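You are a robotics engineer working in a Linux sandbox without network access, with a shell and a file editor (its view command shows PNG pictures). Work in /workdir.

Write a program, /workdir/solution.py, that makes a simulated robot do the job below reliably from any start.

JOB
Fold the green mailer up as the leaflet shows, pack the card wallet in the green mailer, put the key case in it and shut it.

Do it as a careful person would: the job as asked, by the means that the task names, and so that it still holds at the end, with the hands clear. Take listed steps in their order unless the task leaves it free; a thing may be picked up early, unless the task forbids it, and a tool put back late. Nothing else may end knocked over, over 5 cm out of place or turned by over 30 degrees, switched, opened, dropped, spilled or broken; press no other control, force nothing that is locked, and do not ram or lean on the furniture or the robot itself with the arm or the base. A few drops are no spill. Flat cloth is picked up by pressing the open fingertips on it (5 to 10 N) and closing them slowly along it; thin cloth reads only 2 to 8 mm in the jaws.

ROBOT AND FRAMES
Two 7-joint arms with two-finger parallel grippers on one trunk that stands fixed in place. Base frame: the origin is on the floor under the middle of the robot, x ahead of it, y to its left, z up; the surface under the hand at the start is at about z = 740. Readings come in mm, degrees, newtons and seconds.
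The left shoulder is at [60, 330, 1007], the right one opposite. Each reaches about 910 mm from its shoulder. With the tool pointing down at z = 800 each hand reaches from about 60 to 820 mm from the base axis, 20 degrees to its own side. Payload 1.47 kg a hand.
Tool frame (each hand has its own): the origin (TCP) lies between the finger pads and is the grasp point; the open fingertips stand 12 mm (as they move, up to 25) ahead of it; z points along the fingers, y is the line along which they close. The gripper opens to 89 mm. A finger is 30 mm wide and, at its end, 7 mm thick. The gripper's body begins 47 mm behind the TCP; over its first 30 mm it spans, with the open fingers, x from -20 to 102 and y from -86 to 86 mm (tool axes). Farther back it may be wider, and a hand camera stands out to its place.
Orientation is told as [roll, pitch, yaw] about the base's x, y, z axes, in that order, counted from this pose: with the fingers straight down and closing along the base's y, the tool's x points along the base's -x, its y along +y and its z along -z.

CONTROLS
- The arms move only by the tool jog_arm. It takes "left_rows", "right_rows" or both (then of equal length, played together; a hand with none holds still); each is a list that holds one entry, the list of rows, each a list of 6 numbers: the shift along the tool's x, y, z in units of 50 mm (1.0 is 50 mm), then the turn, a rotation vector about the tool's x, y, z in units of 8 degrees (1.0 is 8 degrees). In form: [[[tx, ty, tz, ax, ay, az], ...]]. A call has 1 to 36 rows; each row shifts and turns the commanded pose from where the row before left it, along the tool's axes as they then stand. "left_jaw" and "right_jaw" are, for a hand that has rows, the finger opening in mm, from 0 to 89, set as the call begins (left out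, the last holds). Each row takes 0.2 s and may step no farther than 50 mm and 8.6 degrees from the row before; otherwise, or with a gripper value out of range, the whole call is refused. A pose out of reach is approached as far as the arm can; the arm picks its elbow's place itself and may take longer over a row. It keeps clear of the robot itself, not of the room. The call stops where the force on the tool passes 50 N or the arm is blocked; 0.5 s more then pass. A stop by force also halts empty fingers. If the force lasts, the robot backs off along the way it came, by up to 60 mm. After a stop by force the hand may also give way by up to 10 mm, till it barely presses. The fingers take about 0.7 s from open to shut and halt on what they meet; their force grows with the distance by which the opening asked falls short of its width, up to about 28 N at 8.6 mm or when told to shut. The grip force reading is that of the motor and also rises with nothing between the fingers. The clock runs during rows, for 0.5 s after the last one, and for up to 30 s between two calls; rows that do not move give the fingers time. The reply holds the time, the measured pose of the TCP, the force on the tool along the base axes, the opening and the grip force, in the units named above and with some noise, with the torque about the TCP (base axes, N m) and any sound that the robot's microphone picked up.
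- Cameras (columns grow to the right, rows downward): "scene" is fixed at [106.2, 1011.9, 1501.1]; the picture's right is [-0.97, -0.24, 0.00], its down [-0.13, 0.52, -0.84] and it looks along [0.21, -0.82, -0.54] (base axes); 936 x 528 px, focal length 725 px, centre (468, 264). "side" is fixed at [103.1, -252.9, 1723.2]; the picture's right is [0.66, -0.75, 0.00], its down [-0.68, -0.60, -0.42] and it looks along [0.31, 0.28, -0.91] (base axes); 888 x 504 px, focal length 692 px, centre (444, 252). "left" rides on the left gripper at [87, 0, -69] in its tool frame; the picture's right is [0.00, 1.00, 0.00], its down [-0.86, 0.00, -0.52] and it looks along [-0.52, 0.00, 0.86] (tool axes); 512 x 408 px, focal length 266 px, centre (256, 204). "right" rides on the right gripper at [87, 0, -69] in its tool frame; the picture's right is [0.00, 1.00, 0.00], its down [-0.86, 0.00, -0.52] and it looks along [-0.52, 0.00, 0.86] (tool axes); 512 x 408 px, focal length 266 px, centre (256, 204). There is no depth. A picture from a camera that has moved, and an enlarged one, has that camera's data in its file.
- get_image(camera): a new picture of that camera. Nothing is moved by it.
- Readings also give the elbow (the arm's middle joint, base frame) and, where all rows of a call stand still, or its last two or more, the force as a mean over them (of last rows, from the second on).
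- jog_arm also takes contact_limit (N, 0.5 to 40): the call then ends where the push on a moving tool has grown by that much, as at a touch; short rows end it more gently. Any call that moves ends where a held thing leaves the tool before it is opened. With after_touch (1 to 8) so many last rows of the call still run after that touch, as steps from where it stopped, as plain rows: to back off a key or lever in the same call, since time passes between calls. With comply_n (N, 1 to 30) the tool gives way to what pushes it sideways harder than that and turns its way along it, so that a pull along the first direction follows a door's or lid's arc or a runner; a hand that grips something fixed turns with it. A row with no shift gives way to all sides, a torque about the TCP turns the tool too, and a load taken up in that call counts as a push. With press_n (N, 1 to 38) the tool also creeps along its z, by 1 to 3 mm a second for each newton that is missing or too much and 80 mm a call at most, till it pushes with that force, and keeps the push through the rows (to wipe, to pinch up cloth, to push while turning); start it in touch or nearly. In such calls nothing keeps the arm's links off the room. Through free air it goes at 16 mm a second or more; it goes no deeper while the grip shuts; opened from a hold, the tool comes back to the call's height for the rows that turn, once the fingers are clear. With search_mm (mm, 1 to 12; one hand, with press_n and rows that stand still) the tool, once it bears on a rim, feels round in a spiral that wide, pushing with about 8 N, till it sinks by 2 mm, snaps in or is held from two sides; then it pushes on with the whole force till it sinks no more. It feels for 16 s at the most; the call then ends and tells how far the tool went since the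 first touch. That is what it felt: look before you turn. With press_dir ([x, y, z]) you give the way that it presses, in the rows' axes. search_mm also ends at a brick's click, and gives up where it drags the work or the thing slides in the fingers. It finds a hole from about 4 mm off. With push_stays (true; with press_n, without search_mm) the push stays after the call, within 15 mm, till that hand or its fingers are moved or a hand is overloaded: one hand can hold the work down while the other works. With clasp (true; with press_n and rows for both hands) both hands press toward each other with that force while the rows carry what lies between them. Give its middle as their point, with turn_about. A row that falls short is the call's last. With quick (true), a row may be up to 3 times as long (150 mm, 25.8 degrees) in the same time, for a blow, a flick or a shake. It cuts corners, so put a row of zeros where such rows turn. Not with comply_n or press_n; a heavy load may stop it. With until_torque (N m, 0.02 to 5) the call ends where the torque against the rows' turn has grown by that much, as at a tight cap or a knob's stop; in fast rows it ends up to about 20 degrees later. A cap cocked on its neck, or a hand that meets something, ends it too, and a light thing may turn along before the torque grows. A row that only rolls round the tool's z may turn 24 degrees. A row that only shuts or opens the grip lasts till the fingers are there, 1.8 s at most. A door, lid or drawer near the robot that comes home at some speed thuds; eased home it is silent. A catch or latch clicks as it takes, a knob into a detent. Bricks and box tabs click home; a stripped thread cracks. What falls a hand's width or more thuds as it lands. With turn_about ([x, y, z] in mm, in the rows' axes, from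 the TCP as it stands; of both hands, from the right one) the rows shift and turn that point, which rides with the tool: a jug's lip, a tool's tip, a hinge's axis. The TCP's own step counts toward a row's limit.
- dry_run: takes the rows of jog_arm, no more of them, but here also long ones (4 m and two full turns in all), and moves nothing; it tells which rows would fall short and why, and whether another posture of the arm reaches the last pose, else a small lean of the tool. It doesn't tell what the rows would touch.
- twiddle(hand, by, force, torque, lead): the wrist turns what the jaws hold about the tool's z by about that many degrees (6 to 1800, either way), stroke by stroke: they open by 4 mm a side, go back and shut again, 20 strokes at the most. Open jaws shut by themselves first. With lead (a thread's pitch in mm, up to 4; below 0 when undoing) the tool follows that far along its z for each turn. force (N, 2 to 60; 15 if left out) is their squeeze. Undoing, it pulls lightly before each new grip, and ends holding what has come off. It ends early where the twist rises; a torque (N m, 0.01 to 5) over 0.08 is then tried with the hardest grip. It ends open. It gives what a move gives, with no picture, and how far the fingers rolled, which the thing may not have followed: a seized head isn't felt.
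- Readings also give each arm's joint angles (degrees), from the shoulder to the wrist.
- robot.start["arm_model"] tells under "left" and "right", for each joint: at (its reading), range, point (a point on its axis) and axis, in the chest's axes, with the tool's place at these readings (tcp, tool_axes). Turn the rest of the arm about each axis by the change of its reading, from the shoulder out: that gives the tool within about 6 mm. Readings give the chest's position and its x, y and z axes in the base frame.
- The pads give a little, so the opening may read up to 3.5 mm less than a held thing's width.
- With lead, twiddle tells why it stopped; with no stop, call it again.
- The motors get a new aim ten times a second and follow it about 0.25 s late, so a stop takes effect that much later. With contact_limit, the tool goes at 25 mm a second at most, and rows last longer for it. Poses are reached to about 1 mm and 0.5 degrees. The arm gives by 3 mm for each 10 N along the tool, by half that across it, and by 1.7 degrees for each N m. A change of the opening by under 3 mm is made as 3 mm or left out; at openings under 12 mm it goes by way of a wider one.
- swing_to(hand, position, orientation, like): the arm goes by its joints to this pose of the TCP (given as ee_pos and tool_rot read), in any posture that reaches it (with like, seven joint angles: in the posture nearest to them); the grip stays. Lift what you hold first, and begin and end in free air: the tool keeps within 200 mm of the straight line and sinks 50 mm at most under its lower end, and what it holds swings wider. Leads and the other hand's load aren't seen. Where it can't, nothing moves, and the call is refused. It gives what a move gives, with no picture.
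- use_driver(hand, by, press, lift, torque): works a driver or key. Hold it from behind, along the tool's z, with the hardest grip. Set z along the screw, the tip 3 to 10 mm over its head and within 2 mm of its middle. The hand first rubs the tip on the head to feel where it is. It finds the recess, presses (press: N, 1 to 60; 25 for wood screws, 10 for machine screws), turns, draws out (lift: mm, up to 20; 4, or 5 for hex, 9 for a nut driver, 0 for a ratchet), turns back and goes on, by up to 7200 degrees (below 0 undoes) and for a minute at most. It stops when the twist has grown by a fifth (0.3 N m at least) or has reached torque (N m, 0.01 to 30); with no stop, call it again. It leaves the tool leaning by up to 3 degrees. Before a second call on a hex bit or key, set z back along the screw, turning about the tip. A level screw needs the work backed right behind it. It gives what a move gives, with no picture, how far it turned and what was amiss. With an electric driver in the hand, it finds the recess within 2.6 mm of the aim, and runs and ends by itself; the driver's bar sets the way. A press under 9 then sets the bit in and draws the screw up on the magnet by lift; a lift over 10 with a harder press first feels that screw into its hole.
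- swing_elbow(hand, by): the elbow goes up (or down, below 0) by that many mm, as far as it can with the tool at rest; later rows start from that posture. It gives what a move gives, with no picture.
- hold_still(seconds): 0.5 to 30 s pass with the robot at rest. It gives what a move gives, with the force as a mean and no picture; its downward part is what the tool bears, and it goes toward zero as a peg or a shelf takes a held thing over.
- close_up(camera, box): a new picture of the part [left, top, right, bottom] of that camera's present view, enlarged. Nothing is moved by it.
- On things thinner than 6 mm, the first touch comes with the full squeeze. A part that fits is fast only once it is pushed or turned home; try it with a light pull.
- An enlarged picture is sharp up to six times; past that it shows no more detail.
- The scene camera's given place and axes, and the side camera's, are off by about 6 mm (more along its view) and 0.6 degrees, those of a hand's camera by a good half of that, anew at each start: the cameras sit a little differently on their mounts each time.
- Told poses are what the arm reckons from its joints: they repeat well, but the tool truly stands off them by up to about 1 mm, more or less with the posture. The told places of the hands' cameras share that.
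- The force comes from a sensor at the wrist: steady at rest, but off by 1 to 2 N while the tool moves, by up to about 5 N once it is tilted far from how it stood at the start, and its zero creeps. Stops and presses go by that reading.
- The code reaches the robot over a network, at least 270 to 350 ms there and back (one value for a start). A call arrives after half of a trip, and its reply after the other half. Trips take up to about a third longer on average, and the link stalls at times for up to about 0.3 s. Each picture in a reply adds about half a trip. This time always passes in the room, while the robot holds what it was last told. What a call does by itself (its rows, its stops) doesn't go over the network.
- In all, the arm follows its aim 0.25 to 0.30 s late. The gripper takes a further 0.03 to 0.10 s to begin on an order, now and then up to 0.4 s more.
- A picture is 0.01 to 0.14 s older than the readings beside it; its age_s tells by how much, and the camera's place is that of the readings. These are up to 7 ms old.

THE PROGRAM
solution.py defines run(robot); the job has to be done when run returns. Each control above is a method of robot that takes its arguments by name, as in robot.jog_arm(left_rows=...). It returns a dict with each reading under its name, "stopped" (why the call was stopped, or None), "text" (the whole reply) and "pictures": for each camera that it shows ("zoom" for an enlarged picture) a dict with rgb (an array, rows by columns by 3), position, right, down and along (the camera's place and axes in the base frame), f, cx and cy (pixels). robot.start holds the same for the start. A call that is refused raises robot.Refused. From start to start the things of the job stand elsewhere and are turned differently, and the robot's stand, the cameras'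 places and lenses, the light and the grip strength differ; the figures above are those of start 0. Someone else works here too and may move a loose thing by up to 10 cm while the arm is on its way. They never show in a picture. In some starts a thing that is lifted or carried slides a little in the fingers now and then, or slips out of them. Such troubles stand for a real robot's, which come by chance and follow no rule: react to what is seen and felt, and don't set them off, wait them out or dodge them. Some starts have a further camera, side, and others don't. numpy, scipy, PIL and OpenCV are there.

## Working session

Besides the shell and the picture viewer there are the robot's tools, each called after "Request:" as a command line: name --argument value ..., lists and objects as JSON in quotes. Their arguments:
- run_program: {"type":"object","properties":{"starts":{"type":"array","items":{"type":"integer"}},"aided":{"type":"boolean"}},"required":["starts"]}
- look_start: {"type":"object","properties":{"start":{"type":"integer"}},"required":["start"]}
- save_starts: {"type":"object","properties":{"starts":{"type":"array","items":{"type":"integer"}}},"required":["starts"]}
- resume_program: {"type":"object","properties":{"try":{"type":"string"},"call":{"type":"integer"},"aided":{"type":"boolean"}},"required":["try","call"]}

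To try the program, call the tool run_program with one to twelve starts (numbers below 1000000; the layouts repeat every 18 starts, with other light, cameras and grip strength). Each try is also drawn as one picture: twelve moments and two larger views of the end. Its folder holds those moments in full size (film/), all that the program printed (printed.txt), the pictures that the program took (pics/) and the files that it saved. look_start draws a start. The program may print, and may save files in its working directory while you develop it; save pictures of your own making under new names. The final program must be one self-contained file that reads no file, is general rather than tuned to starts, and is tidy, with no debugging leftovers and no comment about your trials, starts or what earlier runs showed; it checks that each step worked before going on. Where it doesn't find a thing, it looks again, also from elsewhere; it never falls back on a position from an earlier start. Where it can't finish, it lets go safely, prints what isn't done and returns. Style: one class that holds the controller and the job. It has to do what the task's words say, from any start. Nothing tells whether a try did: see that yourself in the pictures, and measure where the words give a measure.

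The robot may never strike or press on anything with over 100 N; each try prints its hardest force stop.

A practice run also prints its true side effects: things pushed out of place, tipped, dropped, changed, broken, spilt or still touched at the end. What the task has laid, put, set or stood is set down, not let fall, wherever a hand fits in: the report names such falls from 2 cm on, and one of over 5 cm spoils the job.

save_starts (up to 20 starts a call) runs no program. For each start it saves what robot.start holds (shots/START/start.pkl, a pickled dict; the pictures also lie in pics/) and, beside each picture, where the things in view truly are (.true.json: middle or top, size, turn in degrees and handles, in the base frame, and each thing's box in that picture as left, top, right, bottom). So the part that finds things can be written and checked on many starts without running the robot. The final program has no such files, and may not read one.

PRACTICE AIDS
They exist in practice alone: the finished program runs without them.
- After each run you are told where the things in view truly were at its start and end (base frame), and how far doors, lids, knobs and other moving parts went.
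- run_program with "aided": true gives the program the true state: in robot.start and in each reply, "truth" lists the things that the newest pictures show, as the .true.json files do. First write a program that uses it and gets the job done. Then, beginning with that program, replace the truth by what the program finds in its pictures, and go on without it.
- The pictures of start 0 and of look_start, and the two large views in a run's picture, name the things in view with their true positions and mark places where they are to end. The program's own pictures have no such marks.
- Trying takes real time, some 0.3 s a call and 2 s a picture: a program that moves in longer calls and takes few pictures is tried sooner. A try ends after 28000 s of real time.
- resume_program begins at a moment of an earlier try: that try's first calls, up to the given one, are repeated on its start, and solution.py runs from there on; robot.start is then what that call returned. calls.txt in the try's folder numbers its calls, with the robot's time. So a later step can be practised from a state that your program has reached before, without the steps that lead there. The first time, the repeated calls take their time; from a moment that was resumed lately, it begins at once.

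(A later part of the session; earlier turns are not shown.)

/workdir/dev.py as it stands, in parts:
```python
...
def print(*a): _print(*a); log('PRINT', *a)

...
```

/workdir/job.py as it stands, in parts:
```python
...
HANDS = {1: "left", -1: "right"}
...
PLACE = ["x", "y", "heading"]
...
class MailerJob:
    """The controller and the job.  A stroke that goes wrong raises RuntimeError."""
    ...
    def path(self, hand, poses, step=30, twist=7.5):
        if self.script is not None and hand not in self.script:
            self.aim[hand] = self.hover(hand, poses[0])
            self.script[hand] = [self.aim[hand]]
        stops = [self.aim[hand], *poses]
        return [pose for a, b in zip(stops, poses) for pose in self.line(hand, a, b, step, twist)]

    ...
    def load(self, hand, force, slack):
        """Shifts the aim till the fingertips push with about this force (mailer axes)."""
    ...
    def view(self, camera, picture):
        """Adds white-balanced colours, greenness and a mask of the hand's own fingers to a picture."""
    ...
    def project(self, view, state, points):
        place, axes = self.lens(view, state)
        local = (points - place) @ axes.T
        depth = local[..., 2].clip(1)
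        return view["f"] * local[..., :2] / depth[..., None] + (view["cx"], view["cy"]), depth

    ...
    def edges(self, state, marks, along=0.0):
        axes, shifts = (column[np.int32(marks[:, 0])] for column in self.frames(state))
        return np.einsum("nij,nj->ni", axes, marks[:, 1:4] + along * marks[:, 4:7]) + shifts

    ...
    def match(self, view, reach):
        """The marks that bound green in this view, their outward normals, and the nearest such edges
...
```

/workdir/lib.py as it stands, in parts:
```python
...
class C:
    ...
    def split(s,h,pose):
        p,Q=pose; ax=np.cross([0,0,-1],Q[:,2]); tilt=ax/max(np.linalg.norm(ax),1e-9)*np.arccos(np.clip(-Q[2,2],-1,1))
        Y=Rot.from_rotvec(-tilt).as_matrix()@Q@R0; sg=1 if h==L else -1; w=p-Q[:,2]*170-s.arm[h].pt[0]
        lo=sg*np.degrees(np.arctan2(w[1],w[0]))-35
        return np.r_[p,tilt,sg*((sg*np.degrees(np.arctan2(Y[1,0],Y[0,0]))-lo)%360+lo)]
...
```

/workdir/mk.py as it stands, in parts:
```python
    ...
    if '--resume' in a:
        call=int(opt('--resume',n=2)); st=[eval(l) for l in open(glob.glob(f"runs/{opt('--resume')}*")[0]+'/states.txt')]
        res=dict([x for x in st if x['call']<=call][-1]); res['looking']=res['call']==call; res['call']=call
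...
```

View /tmp/a.png

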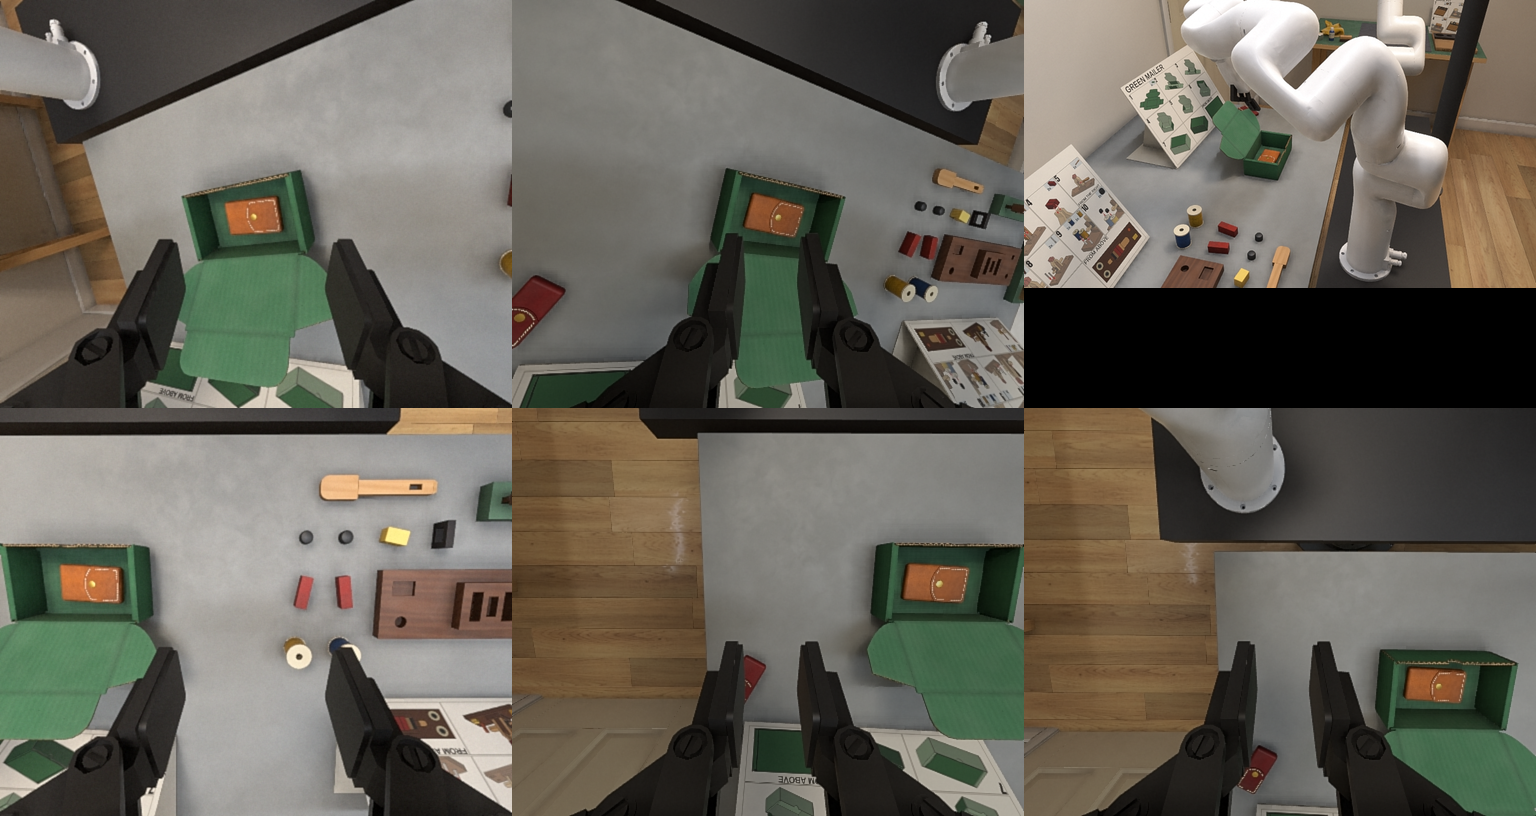

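```bash
cd /workdir && sed -n 12,66p runs/050_start0/log.txt | sed -E 's/ +/ /g; s/\[ /[/g; s/\. / /g; s/\.\]/]/g' | cut -c1-200
```

```text
 mounts [3.8 1 1.8 -1.7 2.5 -9.9 0.8 -1.6 3.2 3.1 0.7 -7.3]
## lift_front ({1: 'left', -1: 'right'},)
11 swing t31 r[-168.9 -90 287.9]F[-0 -0 -0]w89 |
12 swing t36 l[111.7 115.4 290 ]F[-0 0 0]w89 |
13 jog_a t38 r[-136.8 -29.7 55.4]F[-0 0 0]w0 |
14 jog_a t40 l[28.6 -30.8 178.4]F[0 0 -0]w0 |
15 jog_a t42 l[28.8 -30.3 19.3]F[-0 -0 0]w0 |
16 jog_a t43 l[29 -30.1 10 ]F[-1 -0 2]w0 |
17 jog_a t46 l[29.2 -30.4 8.5]F[1 5 36]w0 |
18 jog_a t48 r[-129.1 -28.6 0.3]F[-2 0 3]w0 |
19 jog_a t51 r[-125.1 -28.7 0.5]F[-16 -4 11]w0 |
20 jog_a t59 r[-19 -29.1 41.4]F[0 0 -0]w0 | box[11 -2]0
21 jog_a t61 r[-138.2 -29.9 60.4]F[-0 0 0]w0 | box[11 -2]0
22 jog_a t64 l[108.7 109.2 263.2]F[-0 -0 -0]w0 r[-169.8 -88.8 274.7]F[0 0 0]w0 | box[7 1]0
23 swing t69 l[41.1 140.7 290.1]F[-1 0 0]w0 | box[7 1]0
24 swing t76 r[-92.9 -99.8 295.8]F[-0 1 0]w0 | box[7 1]0
25 hold_ t77 | box[7 1]0
26 close t0 | box[7 1]0
27 close t0 | box[7 1]0
== look @27: [335.1 -49.3 27.8] err[-1.9 0.7 -1.2] F3/0 L-3/-0 share0.78
## lift_front ({1: 'left', -1: 'right'},)
28 swing t85 r[-168.8 -92.1 275.4]F[0 1 0]w0 |
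29 swing t90 l[104.3 114.3 279.3]F[-0 0 -0]w0 |
30 jog_a t92 r[-135.8 -30.6 56 ]F[-0 0 1]w0 |
31 jog_a t94 l[27.9 -29.3 178 ]F[0 0 -0]w0 |
32 jog_a t96 l[27.4 -29.4 19.1]F[-0 0 0]w0 |
33 jog_a t98 l[27.8 -29.8 10.1]F[-1 1 1]w0 |
34 jog_a t100 l[27.8 -29.5 8.8]F[1 5 35]w0 |
35 jog_a t103 r[-128.3 -30.1 0.3]F[-2 -0 3]w0 |
36 jog_a t106 r[-121.3 -29.8 0.5]F[-17 -3 9]w0 | box[5 -1]0
37 jog_a t109 r[-117.4 -29.1 3.5]F[0 1 0]w0 STOP stopped in row 14 (left hand): the force on the tool passed its limit at 50 N (the reading | box[12 -1]0
PRINT while trying to fold the front wall: stopped in row 14 (left hand): the force on the tool passed its limit at 50 N (the readings are from after the stop); the commanded pose is now the measured 
38 jog_a t112 l[108.2 111.7 277.7]F[-1 1 -0]w0 r[-154.3 -100.5 275.1]F[0 1 0]w0 | box[12 -1]0
39 swing t117 l[38.6 140.7 290.2]F[-0 0 0]w0 | box[12 -1]0
40 swing t123 r[-90.7 -100.8 295.3]F[-1 1 0]w0 | box[12 -1]0
41 hold_ t124 | box[12 -1]0
42 close t0 | box[12 -1]0
43 close t0 | box[12 -1]0
== look @43: [344.7 -44.7 27.4] err[-1.3 0.3 -0.6] F5/1 L-3/0 share0.80
## lift_front ({1: 'left', -1: 'right'},)
44 swing t133 r[-168.4 -92.6 275.8]F[-0 1 0]w0 |
45 swing t138 l[103.3 115.2 278.9]F[-0 0 0]w0 |
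46 jog_a t140 r[-136.8 -30 55.2]F[0 0 0]w0 |
47 jog_a t142 l[27.4 -30.2 179.6]F[-0 0 0]w0 |
48 jog_a t144 l[26.9 -30.1 20 ]F[-0 0 0]w0 |
49 jog_a t145 l[26.8 -30 10.6]F[-0 0 0]w0 |
50 jog_a t148 l[27.2 -29.8 8.6]F[1 6 36]w0 |
51 jog_a t150 r[-128.9 -29.1 0.4]F[-4 -1 7]w0 |
52 jog_a t153 r[-124.9 -29.1 0.6]F[-19 -4 15]w0 |
53 jog_a t161 r[-68.6 -29.5 40.1]F[-5 1 2]w0 | F75 box[17 -2]1
54 jog_a t163 r[-136.5 -30.1 60.2]F[0 1 0]w0 | F36 box[17 -2]1
55 jog_a t166 l[103.8 111 262.7]F[-0 1 -0]w0 r[-168 -92.4 276.2]F[0 1 0]w0 | box[10 2]-0
56 swing t171 l[37.4 141.7 290.7]F[-0 0 0]w0 | box[10 2]-0
57 swing t177 r[-90.4 -102 295.4]F[-1 1 0]w0 | box[10 2]-0
58 hold_ t179 | box[10 2]-0
```

```bash
cd /workdir && for r in 048_start2 049_start0 049_start13 049_start17 049_start2 049_start5 050_start17 050_start4; do echo $r; grep -A17 -m1 '## *lift_front' runs/$r/log.txt | sed -E 's/ +/ /g; s/\[ /[/g; s/\. / /g; s/\.\]/]/g' | cut -c1-150 | sed -n '6,12p'; grep -c '## *lift_front' runs/$r/log.txt; done
```

```text
048_start2
15 jog_a t38 l[28.7 -30 19.5]F[0 1 -0]w0 |
16 jog_a t40 l[29.1 -30.3 10.5]F[0 1 0]w0 |
17 jog_a t42 l[28.4 -30.4 8.6]F[1 1 31]w0 |
18 jog_a t45 r[-127.6 -29.7 0.4]F[-0 0 -0]w0 |
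19 jog_a t48 r[-123.4 -30.1 0.4]F[-13 0 0]w0 | box[3 0]1
20 jog_a t56 r[-102.2 -30.2 45.4]F[-14 -4 9]w0 | F51 box[3 -0]1
21 jog_a t57 r[-134.8 -29.6 54.8]F[-0 1 -0]w0 | F22 box[3 -0]1
1
049_start0
15 jog_a t40 l[27.9 -30.5 18.6]F[-0 0 0]w0 |
16 jog_a t42 l[27.7 -30.3 10.5]F[-1 -0 0]w0 |
17 jog_a t44 l[27.9 -30.4 8.6]F[0 5 33]w0 |
18 jog_a t47 r[-129.9 -30.1 0.2]F[-4 0 7]w0 |
19 jog_a t50 r[-125.1 -29.7 0.7]F[-13 -3 13]w0 |
20 jog_a t58 r[-21.7 -30.7 40.1]F[0 1 -0]w0 | box[8 -1]1
21 jog_a t60 r[-136.5 -30.1 59.9]F[-0 1 0]w0 | box[8 -1]1
3
049_start13
15 jog_a t36 l[26.3 -29.2 19.2]F[0 -0 -0]w0 |
16 jog_a t37 l[26.6 -29.2 10.6]F[-0 0 1]w0 |
17 jog_a t40 l[26.4 -29 9.3]F[-1 3 32]w0 |
18 jog_a t42 r[-128.4 -29.4 0 ]F[-0 -0 0]w0 |
19 jog_a t45 r[-122 -28.2 0 ]F[-13 -1 4]w0 | box[5 0]-0
20 jog_a t53 r[-98.2 -28.4 44.7]F[-14 -3 9]w0 | F50 box[9 0]1
21 jog_a t55 r[-136.4 -31.1 55.4]F[-0 -0 0]w0 | F22 box[9 0]1
1
049_start17
15 jog_a t37 l[26.6 -31 21 ]F[1 0 0]w0 |
16 jog_a t38 l[26.5 -30.5 11.1]F[0 1 0]w0 |
17 jog_a t41 l[26.6 -30.8 9.5]F[1 5 32]w0 |
18 jog_a t44 r[-129.7 -29.1 0.2]F[-1 -0 2]w0 |
19 jog_a t46 r[-126.5 -28.8 0.3]F[-15 -1 8]w0 |
20 jog_a t55 r[-105.5 -28.7 41.7]F[-14 -1 7]w0 | F45 box[5 -1]-0
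21 jog_a t56 r[-139.1 -30.6 58.2]F[0 0 -1]w0 | F19 box[5 -1]-0
1
049_start2
15 jog_a t38 l[27 -31.4 19.3]F[0 1 0]w0 |
16 jog_a t40 l[27.1 -31.3 10.1]F[-0 1 1]w0 |
17 jog_a t42 l[27 -31.1 8.8]F[-1 1 32]w0 |
18 jog_a t45 r[-126.5 -28.9 0.1]F[-0 -0 0]w0 |
19 jog_a t48 r[-122.6 -28.7 0.5]F[-13 -0 0]w0 | box[4 -0]1
20 jog_a t56 r[-100.7 -28.6 45 ]F[-13 -3 9]w0 | F50 box[5 1]1
21 jog_a t57 r[-134.7 -30.7 55.4]F[-1 0 -0]w0 | F22 box[5 1]1
1
049_start5
15 jog_a t36 l[27.7 -31.2 19.1]F[0 0 1]w0 |
16 jog_a t38 l[28.3 -30.9 10.8]F[1 -0 2]w0 |
17 jog_a t41 l[27.7 -30.7 9.3]F[-1 2 32]w0 |
18 jog_a t44 r[-128.9 -29.7 0.1]F[-0 -0 2]w0 |
19 jog_a t46 r[-124.4 -28.1 0.4]F[-13 -3 6]w0 |
20 jog_a t54 r[-101.8 -28 42.1]F[-14 -3 8]w0 | F45 box[8 1]0
21 jog_a t57 r[-136 -31.6 58.3]F[-0 -0 0]w0 | F19 box[8 1]0
1
050_start17
15 jog_a t39 r[-137.2 -29.7 56.7]F[0 -0 0]w0 |
16 jog_a t40 l[28.5 -29.5 180.1]F[1 0 0]w0 |
17 jog_a t43 l[27.2 -29.6 19.1]F[0 -0 -0]w0 |
18 jog_a t44 l[27.5 -29.7 10.7]F[0 1 1]w0 |
19 jog_a t47 l[27.5 -29.7 9.5]F[1 6 35]w0 |
20 jog_a t49 r[-129.7 -28.9 0 ]F[-1 -0 2]w0 |
21 jog_a t52 r[-126.9 -28.5 0.3]F[-17 -0 11]w0 |
1
050_start4
15 jog_a t41 l[28.6 -30.1 19.1]F[1 -0 -0]w0 |
16 jog_a t42 l[28.2 -30.3 10.4]F[1 0 1]w0 |
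17 jog_a t45 l[28.2 -29.9 8.9]F[-1 0 34]w0 |
18 jog_a t48 r[-128.3 -30.2 0.1]F[-2 0 2]w0 |
19 jog_a t51 r[-120.5 -32.4 0.4]F[-14 1 1]w0 | box[6 1]0
20 jog_a t59 r[-91.6 -32.5 48.1]F[-15 -6 12]w0 | F55 box[10 1]0
21 jog_a t60 r[-129.8 -26.8 51.3]F[0 0 -1]w0 | F25 box[10 1]0
1
```

```bash
cd /workdir && ls runs/050_start0; sed -n 20,26p runs/050_start0/calls.txt | cut -c1-600; sed -n 44,50p runs/050_start0/calls.txt | cut -c1-400; grep -m1 -A3 'row 14' runs/050_start0/printed.txt | cut -c1-400
```

```text
calls.txt
film
film.png
log.txt
pics
printed.txt
solution.py
states.txt
20 59.4 s jog_arm
21 61.2 s jog_arm
22 64.2 s jog_arm
23 69.1 s swing_to
24 75.6 s swing_to
25 76.9 s hold_still
26 77.2 s close_up
44 132.9 s swing_to
45 137.6 s swing_to
46 139.8 s jog_arm
47 141.7 s jog_arm
48 143.8 s jog_arm
49 145.2 s jog_arm
50 147.8 s jog_arm
while trying to fold the front wall: stopped in row 14 (left hand): the force on the tool passed its limit at 50 N (the readings are from after the stop); the commanded pose is now the measured one
while trying to pack the key case: the key case was not found
while trying to pack the key case: the key case was not found
while trying to pack the key case: the key case was not found
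```

```bash
cd /workdir && sed -n '/== look @247/,$p;/== look @2[4-6][0-9]/,$p' runs/050_start4/log.txt | grep -n '' | sed -n 1,75p | sed -E 's/ +/ /g; s/\[ /[/g; s/\. / /g; s/\.\]/]/g' | cut -c1-220
```

```text
1:== look @265: [377.6 52.4 2 ] err[30.6 -16.6 0 ] F86/89 B103/88 L-34/-36 lfe91 lbe88 lw0/-10 lo90 lt90 li90 rfe88 rbe90/88 rw0/-11 ro78/52 rt68/27 ri68/76 share0.23
2:PRINT the mailer was not recognised; not done: the side walls, packing the card wallet and the key case, shutting the mailer
3:real 1095 from 14:06:19
```

```bash
cd /workdir && awk '/## +roll_side/{c++} c>=1' runs/050_start4/log.txt | sed -E 's/ +/ /g; s/\[ /[/g; s/\. / /g; s/\.\]/]/g; s/jog_a //' | cut -c1-200
```

```text
## roll_side ([1],)
191 swing t571 r[42.5 -159.7 276.2]F[-0 0 0]w0 |
192 swing t573 l[-8.2 234.2 279.7]F[0 -1 1]w0 |
193 t575 r[-0.1 -87.2 176.1]F[0 1 0]w45 |
194 t577 r[0.5 -87.8 20.8]F[0 1 0]w45 |
195 t579 r[0.5 -88.2 19.6]F[-0 0 0]w3 |
196 t582 r[0.5 -85 6.7]F[-1 0 10]w3 | B92 F92
197 t583 r[0.8 -88 6.5]F[-1 1 0]w3 |
198 t585 r[0.7 -87.9 6.2]F[-1 1 0]w14 | B86 F88
199 t587 r[0.7 -88 6.5]F[-1 1 0]w3 |
200 t589 r[0.6 -88.7 47.2]F[-0 1 -1]w3 |
201 t591 l[-8.1 233.4 80.7]F[-0 -1 0]w0 |
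202 t594 l[-8.1 205.5 26.7]F[-0 8 1]w0 | rbe94 lt2 li2 rfe94 box[-0 -10]0
203 t597 l[-7.7 193.4 32.5]F[0 4 2]w0 r[0.5 -90.3 6.4]F[0 -5 5]w4 | lt23 li16 lo4 box[-0 -6]0
204 t601 l[-8.6 106.3 85 ]F[0 1 2]w0 | lt27 li11 lo68 box[-1 -4]0
205 t603 l[-7.5 123 67.1]F[0 0 1]w48 | rbe91 lt21 li8 lo73 rfe92
206 t609 l[-7.7 70.8 30.6]F[-0 -1 2]w48 | lt99 li30 lo90
207 t611 l[-7.6 68.1 14.5]F[-0 -1 2]w48 | li40
208 t613 l[-7.6 73.2 13.8]F[-0 -1 1]w37 | li50
209 t614 l[-7.8 78.3 14.1]F[0 -1 1]w28 | li60
210 t616 l[-7.3 82.4 14.8]F[1 -3 1]w22 | lt86 li79
211 t618 l[-7.2 86.2 15.3]F[-0 -4 5]w14 | lt70 li105
212 t620 l[-7.1 87.6 15.2]F[-2 -1 6]w9 | li109
213 t622 l[-7.2 87.5 15 ]F[-0 -1 1]w24 | lt78 li101
214 t624 r[0.4 -88.3 5.1]F[-0 0 -0]w24 |
215 t625 l[-17.2 86.7 83.7]F[-1 -0 0]w24 |
216 t628 l[-53.3 151.9 275 ]F[-0 -1 1]w24 r[40.3 -160.9 274.3]F[0 0 0]w24 |
217 swing t629 l[-93.8 97.7 295 ]F[1 -1 1]w24 |
218 swing t632 r[43.2 -140.3 289.8]F[-0 0 1]w24 |
219 hold_ t633 |
220 close t0 |
221 close t0 |
== look @221: [350.5 87.3 -29 ] err[0.5 -0.7 0 ] F88 B87 L-36 lfe91 lbe88 lw0/-10 lo90 lt90/79 li90/100 rfe88/90 rbe90 rw0/-12 share0.81
## click_side ([1],)
222 swing t644 l[-46.6 155.8 275.8]F[-0 -1 0]w24 |
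223 t645 l[-8.8 87.4 174.6]F[-1 -1 1]w0 |
224 t647 l[-8.8 87.7 69.5]F[-1 -1 1]w0 |
225 t650 l[-8.5 85.9 61 ]F[-10 0 28]w0 TXT heard: click, click | lt94 li86
226 t651 l[-8.3 87.6 69.1]F[-0 -0 1]w0 |
227 t654 l[-46.1 155.7 275.8]F[-0 -0 0]w0 |
228 swing t661 l[-93.3 99.1 295.6]F[-0 -0 0]w0 |
229 swing t662 r[41.8 -140.1 290 ]F[-0 -0 0]w24 |
230 hold_ t664 |
231 close t0 |
232 close t0 |
== look @232: [350.5 87.1 -28.9] err[0.5 -0.9 0.1] F88 B88 L-37 lfe91 lbe88 lw0/-10 lo90 lt90/93 li90/87 rfe88/89 rbe90 rw0/-12 share0.81
## roll_side ([-1],)
233 swing t673 l[-39.9 -161.3 275.4]F[-0 0 0]w0 |
234 swing t678 r[156.3 207.9 280.7]F[-0 -0 0]w24 |
235 t680 l[0.7 -86.7 176.1]F[-1 -0 1]w44 |
236 t682 l[0.7 -87.2 21.2]F[-0 0 1]w44 |
237 t683 l[0.9 -87.5 7.7]F[-1 0 1]w44 |
238 t685 l[0.4 -87.5 6.4]F[-0 0 1]w9 |
239 t687 l[0.9 -87.9 47.7]F[-0 0 -0]w9 |
240 t689 l[0.7 -87.6 47.2]F[-0 0 -0]w9 |
241 t691 r[-9.3 234.4 78.8]F[-0 -0 1]w0 |
242 t694 r[-7.5 203 24.7]F[-1 10 2]w0 | ro-14 rt16 ri25 box[0 -5]0
243 t697 l[1.4 -89.8 6.3]F[-2 -5 6]w9 r[-7.5 192.6 31.7]F[-0 4 3]w0 | ro-0 rt13 ri38
244 t700 r[-9 106.4 83.5]F[-0 1 2]w0 | ro48 rt18 ri66
245 t702 r[-8.2 123.6 66.2]F[-1 1 2]w48 | rt16 ri68
246 t709 r[-8.6 71.8 30.2]F[0 -1 1]w49 | ro85 rt14 ri119
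247 t711 r[-8.8 69.6 13.5]F[0 1 0]w49 | ro87 rt10 ri121
248 t713 r[-8.9 74.3 12.7]F[0 -1 -1]w38 | ro89 ri134
249 t715 r[-8.7 79 13.4]F[0 -2 -1]w29 | rt19 ri137
250 t716 r[-9.1 83.2 13 ]F[0 -3 -1]w21 | rt35 ri130
251 t718 r[-8.9 87.3 12.9]F[-0 -3 -1]w13 | rt49 ri126
252 t720 r[-8.9 87.9 13.1]F[-0 0 -2]w9 | rt58 ri122
253 t722 r[-8.5 87 13.2]F[-0 -1 -1]w24 | rt46
254 t724 l[1.2 -87.5 4.9]F[-0 0 1]w24 | rt42 ri120 box[-1 6]1
255 t726 r[-18.8 86.5 82.4]F[0 0 -0]w24 | ro80 rt29 ri94 box[-4 6]-1
256 t728 l[-0.5 -161.3 274.7]F[-0 0 0]w24 r[-18.7 159.5 275.2]F[0 -0 -0]w24 | ro52 rt27 ri76 box[-47 -6]2
257 swing t735 l[-30.7 -137.1 292.6]F[0 0 0]w24 | box[-47 -6]2
258 swing t738 r[-31 136.3 292.4]F[-0 -0 0]w24 | box[-47 -6]2
259 hold_ t740 | box[-47 -6]2
260 close t0 | box[-47 -6]2
261 close t0 | box[-47 -6]2
262 get_i t0 | box[-29 -4]0
263 get_i t0 | box[-29 -4]0
264 get_i t0 | box[-30 -18]-0
265 get_i t0 | box[-30 -18]-0
== look @265: [377.6 52.4 2 ] err[30.6 -16.6 0 ] F86/89 B103/88 L-34/-36 lfe91 lbe88 lw0/-10 lo90 lt90 li90 rfe88 rbe90/88 rw0/-11 ro78/52 rt68/27 ri68/76 share0.23
PRINT the mailer was not recognised; not done: the side walls, packing the card wallet and the key case, shutting the mailer
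real 1095 from 14:06:19
```

```bash
cd /workdir; for r in 050_start0 050_start17; do echo $r; awk '/## +roll_side/{c++; n=0} c>=1{n++; if(n>=8&&n<=17) print}' runs/$r/log.txt | sed -E 's/ +/ /g; s/\[ /[/g; s/\. / /g; s/\.\]/]/g; s/jog_a //' | cut -c1-160; done; ls runs/050_start4/film; cat chk.py | head -60
```

```text
050_start0
229 t705 l[0.9 -83.9 8 ]F[-2 -2 13]w3 | B89 F93 box[-1 3]-0
230 t706 l[0.7 -85.7 7.8]F[0 1 3]w3 |
231 t708 l[0.5 -85.9 6.7]F[0 0 1]w14 | B84 F88
232 t710 l[0.5 -85.9 6.9]F[1 0 0]w3 |
233 t712 l[0.8 -86.7 48.2]F[1 0 -0]w3 |
234 t714 r[-7.8 234.2 80.4]F[-0 -1 0]w0 |
235 t717 r[-7.6 199.8 25.5]F[-1 -1 -0]w0 | ri2 rt2 ro4
236 t720 l[0.7 -85.7 6.8]F[-0 -2 5]w3 r[-7.3 191.6 31.6]F[-0 -1 -0]w0 | ri8 rt8 ro19
237 t724 r[-7.8 106.6 83.8]F[-0 -0 0]w0 | ri4 rt5 ro81
238 t726 r[-7 123.1 66.5]F[-0 -1 0]w48 |
272 t808 r[1.2 -87.8 46.9]F[0 2 -0]w9 |
273 t810 r[1.7 -87.1 47.1]F[-0 1 0]w9 |
274 t812 l[-10.7 233.9 78.8]F[1 0 0]w0 |
275 t815 l[-10.2 200.3 23.8]F[1 1 -0]w0 | lo4 lt2
276 t818 l[-9.3 191.2 30.2]F[1 1 -1]w0 r[2.3 -86.5 6.2]F[-1 -0 4]w9 | lo18 lt8 li7
277 t822 l[-10.2 106.4 82.1]F[1 1 0]w0 | lo80 lt5 li4
278 t824 l[-9.6 123.2 65.5]F[1 1 1]w48 |
279 t830 l[-9.9 71.2 29.2]F[1 -0 2]w48 | lo90 lt99 li30
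280 t832 l[-10.1 69 12 ]F[1 -0 1]w48 | li40
281 t834 l[-10.4 73.8 11.9]F[1 -0 0]w38 | li50
050_start17
245 t715 l[0.9 -85.8 7.3]F[-1 -3 12]w3 | F92 B90
246 t716 l[0.9 -86.2 7.3]F[0 1 3]w3 |
247 t718 l[0.5 -86.9 6.4]F[0 1 1]w14 | F87 B83
248 t720 l[0.5 -86.9 6.6]F[0 0 1]w3 |
249 t722 l[0.4 -87.3 47.6]F[1 0 0]w3 |
250 t724 r[-9.1 234.3 79.7]F[-0 0 -0]w0 |
251 t727 r[-9.3 200.5 24.5]F[0 1 -0]w0 | ro4 rt2
252 t731 l[0.4 -87 6.6]F[0 -0 4]w3 r[-8.5 191.5 31.4]F[0 1 -1]w0 | ro19 rt8 ri7
253 t735 r[-9 106.2 84 ]F[-0 1 -0]w0 | ro80 rt5 ri4
254 t737 r[-8.1 123.4 66.7]F[-0 1 -0]w48 |
288 t812 r[1.2 -88.2 47.6]F[-0 -0 -1]w9 |
289 t814 r[1.7 -87.2 47.9]F[0 -0 -1]w9 |
290 t816 l[-7.7 233.8 80.1]F[1 1 1]w0 |
291 t819 l[-7.7 200.4 24.6]F[1 2 0]w0 | lt2 li2 lo4
292 t822 l[-7.3 191.5 31.2]F[1 2 -0]w0 r[2.2 -87 6.8]F[-1 -1 4]w9 | lt8 li8 lo18
293 t826 l[-8 106.8 83.5]F[1 2 1]w0 | lt5 li4 lo80
294 t828 l[-6.5 123.7 67 ]F[1 2 1]w48 |
295 t834 l[-7.6 71.7 30.2]F[0 -1 2]w48 | lt99 li30 lo90
296 t836 l[-7.3 69.6 13.4]F[1 -1 2]w48 | li41
297 t837 l[-7.6 74.2 13.5]F[1 -0 1]w36 | li51
00_0s.png
01_23s.png
02_48s.png
03_94s.png
04_134s.png
05_171s.png
06_218s.png
07_274s.png
08_344s.png
09_492s.png
10_611s.png
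11_748s.png
exec(open('/workdir/lib.py').read()); exec(open('/workdir/model.py').read())
import cv2
from scipy.spatial import cKDTree
def boxpts(lo,hi,st=4):
    g=np.stack(np.meshgrid(*[np.linspace(a,b,max(2,int((b-a)/st)+1)) for a,b in zip(lo,hi)]),-1).reshape(-1,3)
    return g[((g==np.array(lo))|(g==np.array(hi))).any(1)]
def link(a,b,r,x):
    return np.array([(xx,a[0]+(b[0]-a[0])*t+r*cs(k),a[1]+(b[1]-a[1])*t+r*sn(k)) for t in np.linspace(0,1,8) for k in range(0,360,45) for xx in np.linspace(-x,x,5)])
_G={}
def gripper(w):
    w=round(w)
    if w in _G: return _G[w]
    a=ahead(w); h=w/2; P={}; t=5.3 if w<3 else 7; bul=np.interp(w,[0,48,89],[51,71,85]); bz=np.interp(w,[0,48,89],[-42,-56,-69])
    m=lambda p:np.vstack([p,p*[1,-1,1]])
    P['tip']=m(boxpts((-15,h,a-15),(15,h+t,a),2.5)); P['fing']=m(boxpts((-15,h,a-40),(15,h+13,a-15),3))
    P['link']=m(np.vstack([link((h+11,a-44),(h+27,a-62),7,13),link((h+27,a-62),(bul-6,bz),6,8),link((bul-6,bz),(40,-88),6,8)]))
    P['body']=np.vstack([boxpts((-23,-50,-70),(27,50,-46),5),[(np.interp(z,[-148,-70],[37,29])*np.sign(cs(k))*abs(cs(k))**.6,np.interp(z,[-148,-70],[45,50])*np.sign(sn(k))*abs(sn(k))**.6,z) for k in range(0,360,8) for z in range(-148,-70,6)],[(38*cs(k),38*sn(k),z) for k in range(0,360,12) for z in range(-260,-148,8)]])
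    P['block']=boxpts((-55,-16,-121),(-30,16,-79),5)
    P['cam']=np.vstack([boxpts((72,-14,-102),(108,14,-64),7),[(x,0,-122+(x-35)*.65) for x in range(35,80,4)]])
    _G[w]=P; return P
def clear(pose,w,ang,skip=()):
    p,Q=pose; out=[]; Fr=frames(ang)
    for part,G in gripper(w).items():
        X=G@Q.T+p; out.append((X[:,2].min(),part,'table'))
        for n,(A,t) in Fr.items():
            Y=(X-t)@A; poly=np.array(PANELS[n][3]); b=np.roll(poly,-1,0); e=b-poly
            k=np.abs(Y[:,2])<40
            if not k.any(): continue
            Y=Y[k]; d=Y[:,None,:2]-poly; s=np.clip((d*e).sum(-1)/np.maximum((e*e).sum(-1),1e-9),0,1); de=np.linalg.norm(d-s[...,None]*e,axis=-1).min(1)
            ins=(((poly[:,1]>Y[:,None,1])!=(b[:,1]>Y[:,None,1]))&(Y[:,None,0]<poly[:,0]+e[:,0]*(Y[:,None,1]-poly[:,1])/np.where(e[:,1]==0,1e-9,e[:,1]))).sum(1)%2==1
            dist=np.hypot(np.where(ins,0,de),np.maximum(np.abs(Y[:,2])-1.5,0)).min()
            if dist<1 and ins.any(): z=Y[ins,2]; dist=-max(0,min(z.max(),-z.min())+1.5)
            out.append((dist,part,n))
    return sorted(o for o in out if o[1:] not in skip and o[2] not in skip)
def show(pose,w,ang,skip=(),lim=8,other=None):
    t=' '.join(f'{a}-{b}:{d:.0f}' for d,a,b in clear(pose,w,ang,skip) if d<lim)
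    if other:
        X=np.vstack(list(gripper(w).values()))@pose[1].T+pose[0]; Y=np.vstack(list(gripper(other[1]).values()))@other[0][1].T+other[0][0]
        t+=f' | hands {cKDTree(X).query(Y)[0].min():.0f}'
    return t
def tp(p,Q,w=0,off=None): return np.array(p,float)-Q@(V(0,0,ahead(w)) if off is None else np.array(off,float)),Q
```

```bash
cd /workdir; awk '/## +stroke/{c++} c>=3' runs/050_start17/log.txt | grep -E '^==|^##|STOP|PRINT|spot|TXT' | sed -E 's/ +/ /g; s/\[ /[/g; s/\. / /g; s/\.\]/]/g; s/jog_a //; s/ [lr][fb]e[-0-9/]+//g; s/ [lr][oti][-0-9/]+//g' | cut -c1-190 | head -60; ls runs/050_start17/pics | grep png | tail -32 | tr '\n' ' '
```

```text
## stroke ([1], [90, -90], (90, -90))
 spot card wallet left [590.8 274.4 748 ] (array([0.8, 0.4, 0 ]), np.float32(0.2))
== glance @331: [465.4 10.3 -0.7] err[1.4 2.3 -0.7] F87/89 B91/89 L-35/-34 share0.81
333 t913 l[2.4 0.6 12.5]F[-0 0 1]w53 STOP stopped in row 12 (left hand): the force on the tool changed by as much as was asked; the |
== look @341: [470 10 -1] err[1 1 -0] F87/89 B91 L-34 share0.64
 spot card wallet left [469.6 11.5 751 ] (array([-0.4, -1.5, 0 ]), np.float32(0.4))
 spot key case left None None
 spot key case right [537.8 -243.1 767 ] (array([-7.2, 2.9, 19 ]), np.float32(-0.4))
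 spot key case left None None
 spot key case right [544.8 -246.4 748 ] (array([-0.2, -0.4, 0 ]), np.float32(-0.5))
## stroke ([-1], [90, -90], (90, -90))
 spot key case right [547.1 -243.9 748 ] (array([2.1, 2.1, 0 ]), np.float32(-1.4))
== glance @354: [472.3 9.3 0.9] err[3.3 0.3 1.9] F87/89 B91 L-34 share0.51
356 t960 r[-0.4 0.3 25.3]F[-0 1 1]w42 STOP stopped in row 13 (right hand): the force on the tool changed by as much as was asked; the | box[-3 0]-2
== look @364: [473.5 9.6 -0.9] err[4.5 0.6 0.1] F84/89 B94/89 L-37/-34 share0.65
 spot key case left [472.3 9.8 767 ] (array([0.3, -0.2, 0 ]), np.float32(-1.0))
## stand_lid ({1: 'left', -1: 'right'},)
== look @381: [468.9 9.5 -1.6] err[-0.1 0.5 -0.6] F89 B88/91 L8/4 lw0/-13 share0.63
## fold_wing ([-1],)
== look @400: [470.1 9.8 -1.8] err[0.1 0.8 0.2] F89 B90 lw0/-13 rw91 share0.69
## fold_wing ([1],)
== look @419: [473.5 9.8 -2.3] err[0.5 0.8 -0.3] F89 B91 lw88 rw91 share0.68
## fold_tuck ({1: 'left', -1: 'right'},)
== look @440: [474 9.2 -3 ] err[0 0.2 -0 ] F89 B91 L-8 T61 lw88 rw91 share0.67
## shut_lid ({1: 'left', -1: 'right'},)
== look @466: [475 9.6 -2.7] err[1 0.6 0.3] F88 B93/91 L112/91 T68/88 lw88 rw91 share0.77
## shut_lid ({1: 'left', -1: 'right'},)
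== look @492: [473.7 9.3 -2.8] err[-0.3 0.3 0.2] F90 B91 L123/92 T58/88 lw88 rw91 share0.76
## shut_lid ({1: 'left', -1: 'right'},)
== look @518: [474.1 9.3 -2.7] err[0.1 0.3 0.3] F89 B92 L120/92 T46/88 lw88 rw91 share0.76
## fold_tuck ({1: 'left', -1: 'right'},)
PRINT while trying to shut the lid: it found no way there; nothing moved
== look @527: [473.9 9.3 -2.7] err[-0.1 0.3 0.3] F89 B92 L123/92 T46/88 lw88 rw91 share0.77
## fold_tuck ({1: 'left', -1: 'right'},)
PRINT while trying to shut the lid: it found no way there; nothing moved
== look @536: [474.5 9.4 -2.7] err[0.5 0.4 0.3] F89 B92 L123/92 T40/88 lw88 rw91 share0.71
## fold_tuck ({1: 'left', -1: 'right'},)
PRINT while trying to shut the lid: it found no way there; nothing moved
== look @545: [474.3 9.1 -2.8] err[0.3 0.1 0.2] F89 B92 L135/92 T40/88 lw88 rw91 share0.69
PRINT could not shut the lid; not done: shutting the mailer
392_zoom.png 393_zoom.png 394_left.png 395_left.png 396_right.png 397_left.png 398_right.png 401_right.png 406_zoom.png 416_zoom.png 417_zoom.png 418_left.png 434_zoom.png 435_zoom.png 454_zoom.png 455_zoom.png 474_zoom.png 475_zoom.png 496_zoom.png 497_zoom.png 523_zoom.png 524_zoom.png 550_zoom.png 551_zoom.png 577_zoom.png 578_zoom.png 586_zoom.png 587_zoom.png 596_zoom.png 597_zoom.png 605_zoom.png 606_zoom.png 
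```

```bash
cd /workdir && cat t2.py | head -40; ls t*.py; cat runs/050_start17/pics/$(ls runs/050_start17/pics | grep zoom.json | tail -1) | cut -c1-600
```

```text
import pickle,time,json,sys
exec(open('job.py').read())
np.set_printoptions(precision=1,suppress=True,linewidth=200)
L=json.load(open('layouts.json'))
class Rb: pass
for k in range(18):
    r=Rb(); r.start=pickle.load(open(f'shots/{k}/start.pkl','rb')); j=MailerJob(r); t=time.time()
    views=[j.view(*e) for e in r.start['pictures'].items()]
    j.state["x"], j.state["y"] = (j.aim["left"][0] + j.aim["right"][0])[:2] / 2
    m=L[str(k)]['green mailer']; tr=vec(*m['centre'][:2],m['yaw']+90); e=lambda:vec(*[j.state[n] for n in PLACE])-tr
    j.search(views,180); a=e(); b=""; t1=time.time()-t
    hv=[v for v in views if v['camera'] in('left','right')]; j.fit(hv,PLACE,(25,15,10)); sh=j.fit(hv,PLACE+MOUNTS,(10,6,4,3,2.5,2.5))
    s=f'{k} {a} {b} {e()} {sh:.2f} {t1:.0f}s {time.time()-t-t1:.1f}s'
    for n in ITEMS:
        s+=' '+n[0]
        for v in views:
            f=j.spot(n,v); T=L[str(k)][n]
            s+=' '+v['camera'][:2]+('-' if not f else f"{np.linalg.norm((f[0]-T['centre'])[:2]):.0f}/{(f[1]-T['yaw']+90)%180-90:.0f}")
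    print(s,flush=True)
t1.py
t2.py
t3.py
t4.py
t5.py
{"position": [405.1, -185.5, 1140.1], "right": [-0.2259, 0.8919, 0.3918], "down": [0.9675, 0.1584, 0.1972], "along": [0.1138, 0.4236, -0.8987], "f": 589.8, "cx": 199.5, "cy": 136.4, "age_s": 0.033}
```

```bash
cd /workdir && cat > off.py <<'EOF'
"""offline helpers: looks(run) -> list of (entry, before, views)"""
import json,glob,pickle,sys,os
from PIL import Image
exec(open('/workdir/job.py').read())
np.set_printoptions(precision=1,suppress=True,linewidth=200)
class Rb: pass
def nm(k): return {'front': 'F', 'back': 'B', 'lid': 'L', 'tuck': 'T'}[k] if isinstance(k, str) else 'lr'[k[1] < 0] + ''.join(w[0] for w in k[0].split())
def pic(f):
    d={k:(np.array(v) if isinstance(v,list) else v) for k,v in json.load(open(f[:-4]+'.json')).items()}; d['rgb']=np.array(Image.open(f).convert('RGB')); return d
def job():
    r=Rb(); r.start=pickle.load(open('/workdir/shots/0/start.pkl','rb')); return MailerJob(r)
def looks(run):
    d=glob.glob(f'/workdir/runs/{run}*')[0]; st=[eval(l) for l in open(d+'/states.txt')]
    z=sorted(glob.glob(d+'/pics/*_zoom.png')); n=lambda f:int(os.path.basename(f).split('_')[0])
    pairs=[(a,b) for a,b in zip(z,z[1:]) if n(b)==n(a)+1]
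    L=[(e,p) for p,e in zip(st,st[1:]) if e['what']=='look']
    return [(e,p,pr) for (e,p),pr in zip(L,pairs)]
def views(j,pr): return [j.view(h,pic(f)) for h,f in zip(HANDS.values(),pr)]
def truth(e): return {**e['state'],**e['truth'],**dict(zip(PLACE,e['place']))}
def draw(j,v,state,scale=2):
    old=j.state; j.state=dict(state); im=cv2.resize(np.uint8(v['rgb'].clip(0,255))[...,::-1],None,fx=scale,fy=scale,interpolation=cv2.INTER_CUBIC); im=np.uint8((im*1.3).clip(0,255))
    m=j.match(v,4); px=j.project(v,j.state,j.edges(j.state,m[0]))[0]
    for p,f,c in zip(px,m[2],m[3]):
        cv2.circle(im,tuple(np.int32(p*scale)),1,(0,0,255),-1)
        if c>0.1: cv2.circle(im,tuple(np.int32(f*scale)),1,(0,255,255),-1)
    j.state=old; return im
EOF
cat > t6.py <<'EOF'
exec(open('off.py').read())
j=job(); L=looks('050_start17'); print([(e['call'],os.path.basename(pr[0])) for e,p,pr in L])
ims=[]
for e,p,pr in L:
    if e['call'] in (364,466): ims.append(np.hstack([draw(j,v,truth(e),1.5) for v in views(j,pr)]))
cv2.imwrite('/tmp/a.png',np.vstack(ims))
EOF
python3 t6.py
```

```text
[(29, '040_zoom.png'), (48, '065_zoom.png'), (71, '093_zoom.png'), (93, '120_zoom.png'), (110, '140_zoom.png'), (127, '160_zoom.png'), (148, '184_zoom.png'), (170, '208_zoom.png'), (188, '228_zoom.png'), (205, '247_zoom.png'), (222, '266_zoom.png'), (239, '285_zoom.png'), (270, '318_zoom.png'), (281, '329_zoom.png'), (310, '360_zoom.png'), (321, '371_zoom.png'), (341, '392_zoom.png'), (364, '416_zoom.png'), (381, '434_zoom.png'), (400, '454_zoom.png'), (419, '474_zoom.png'), (440, '496_zoom.png'), (466, '523_zoom.png'), (492, '550_zoom.png'), (518, '577_zoom.png'), (527, '586_zoom.png'), (536, '596_zoom.png'), (545, '605_zoom.png')]
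```

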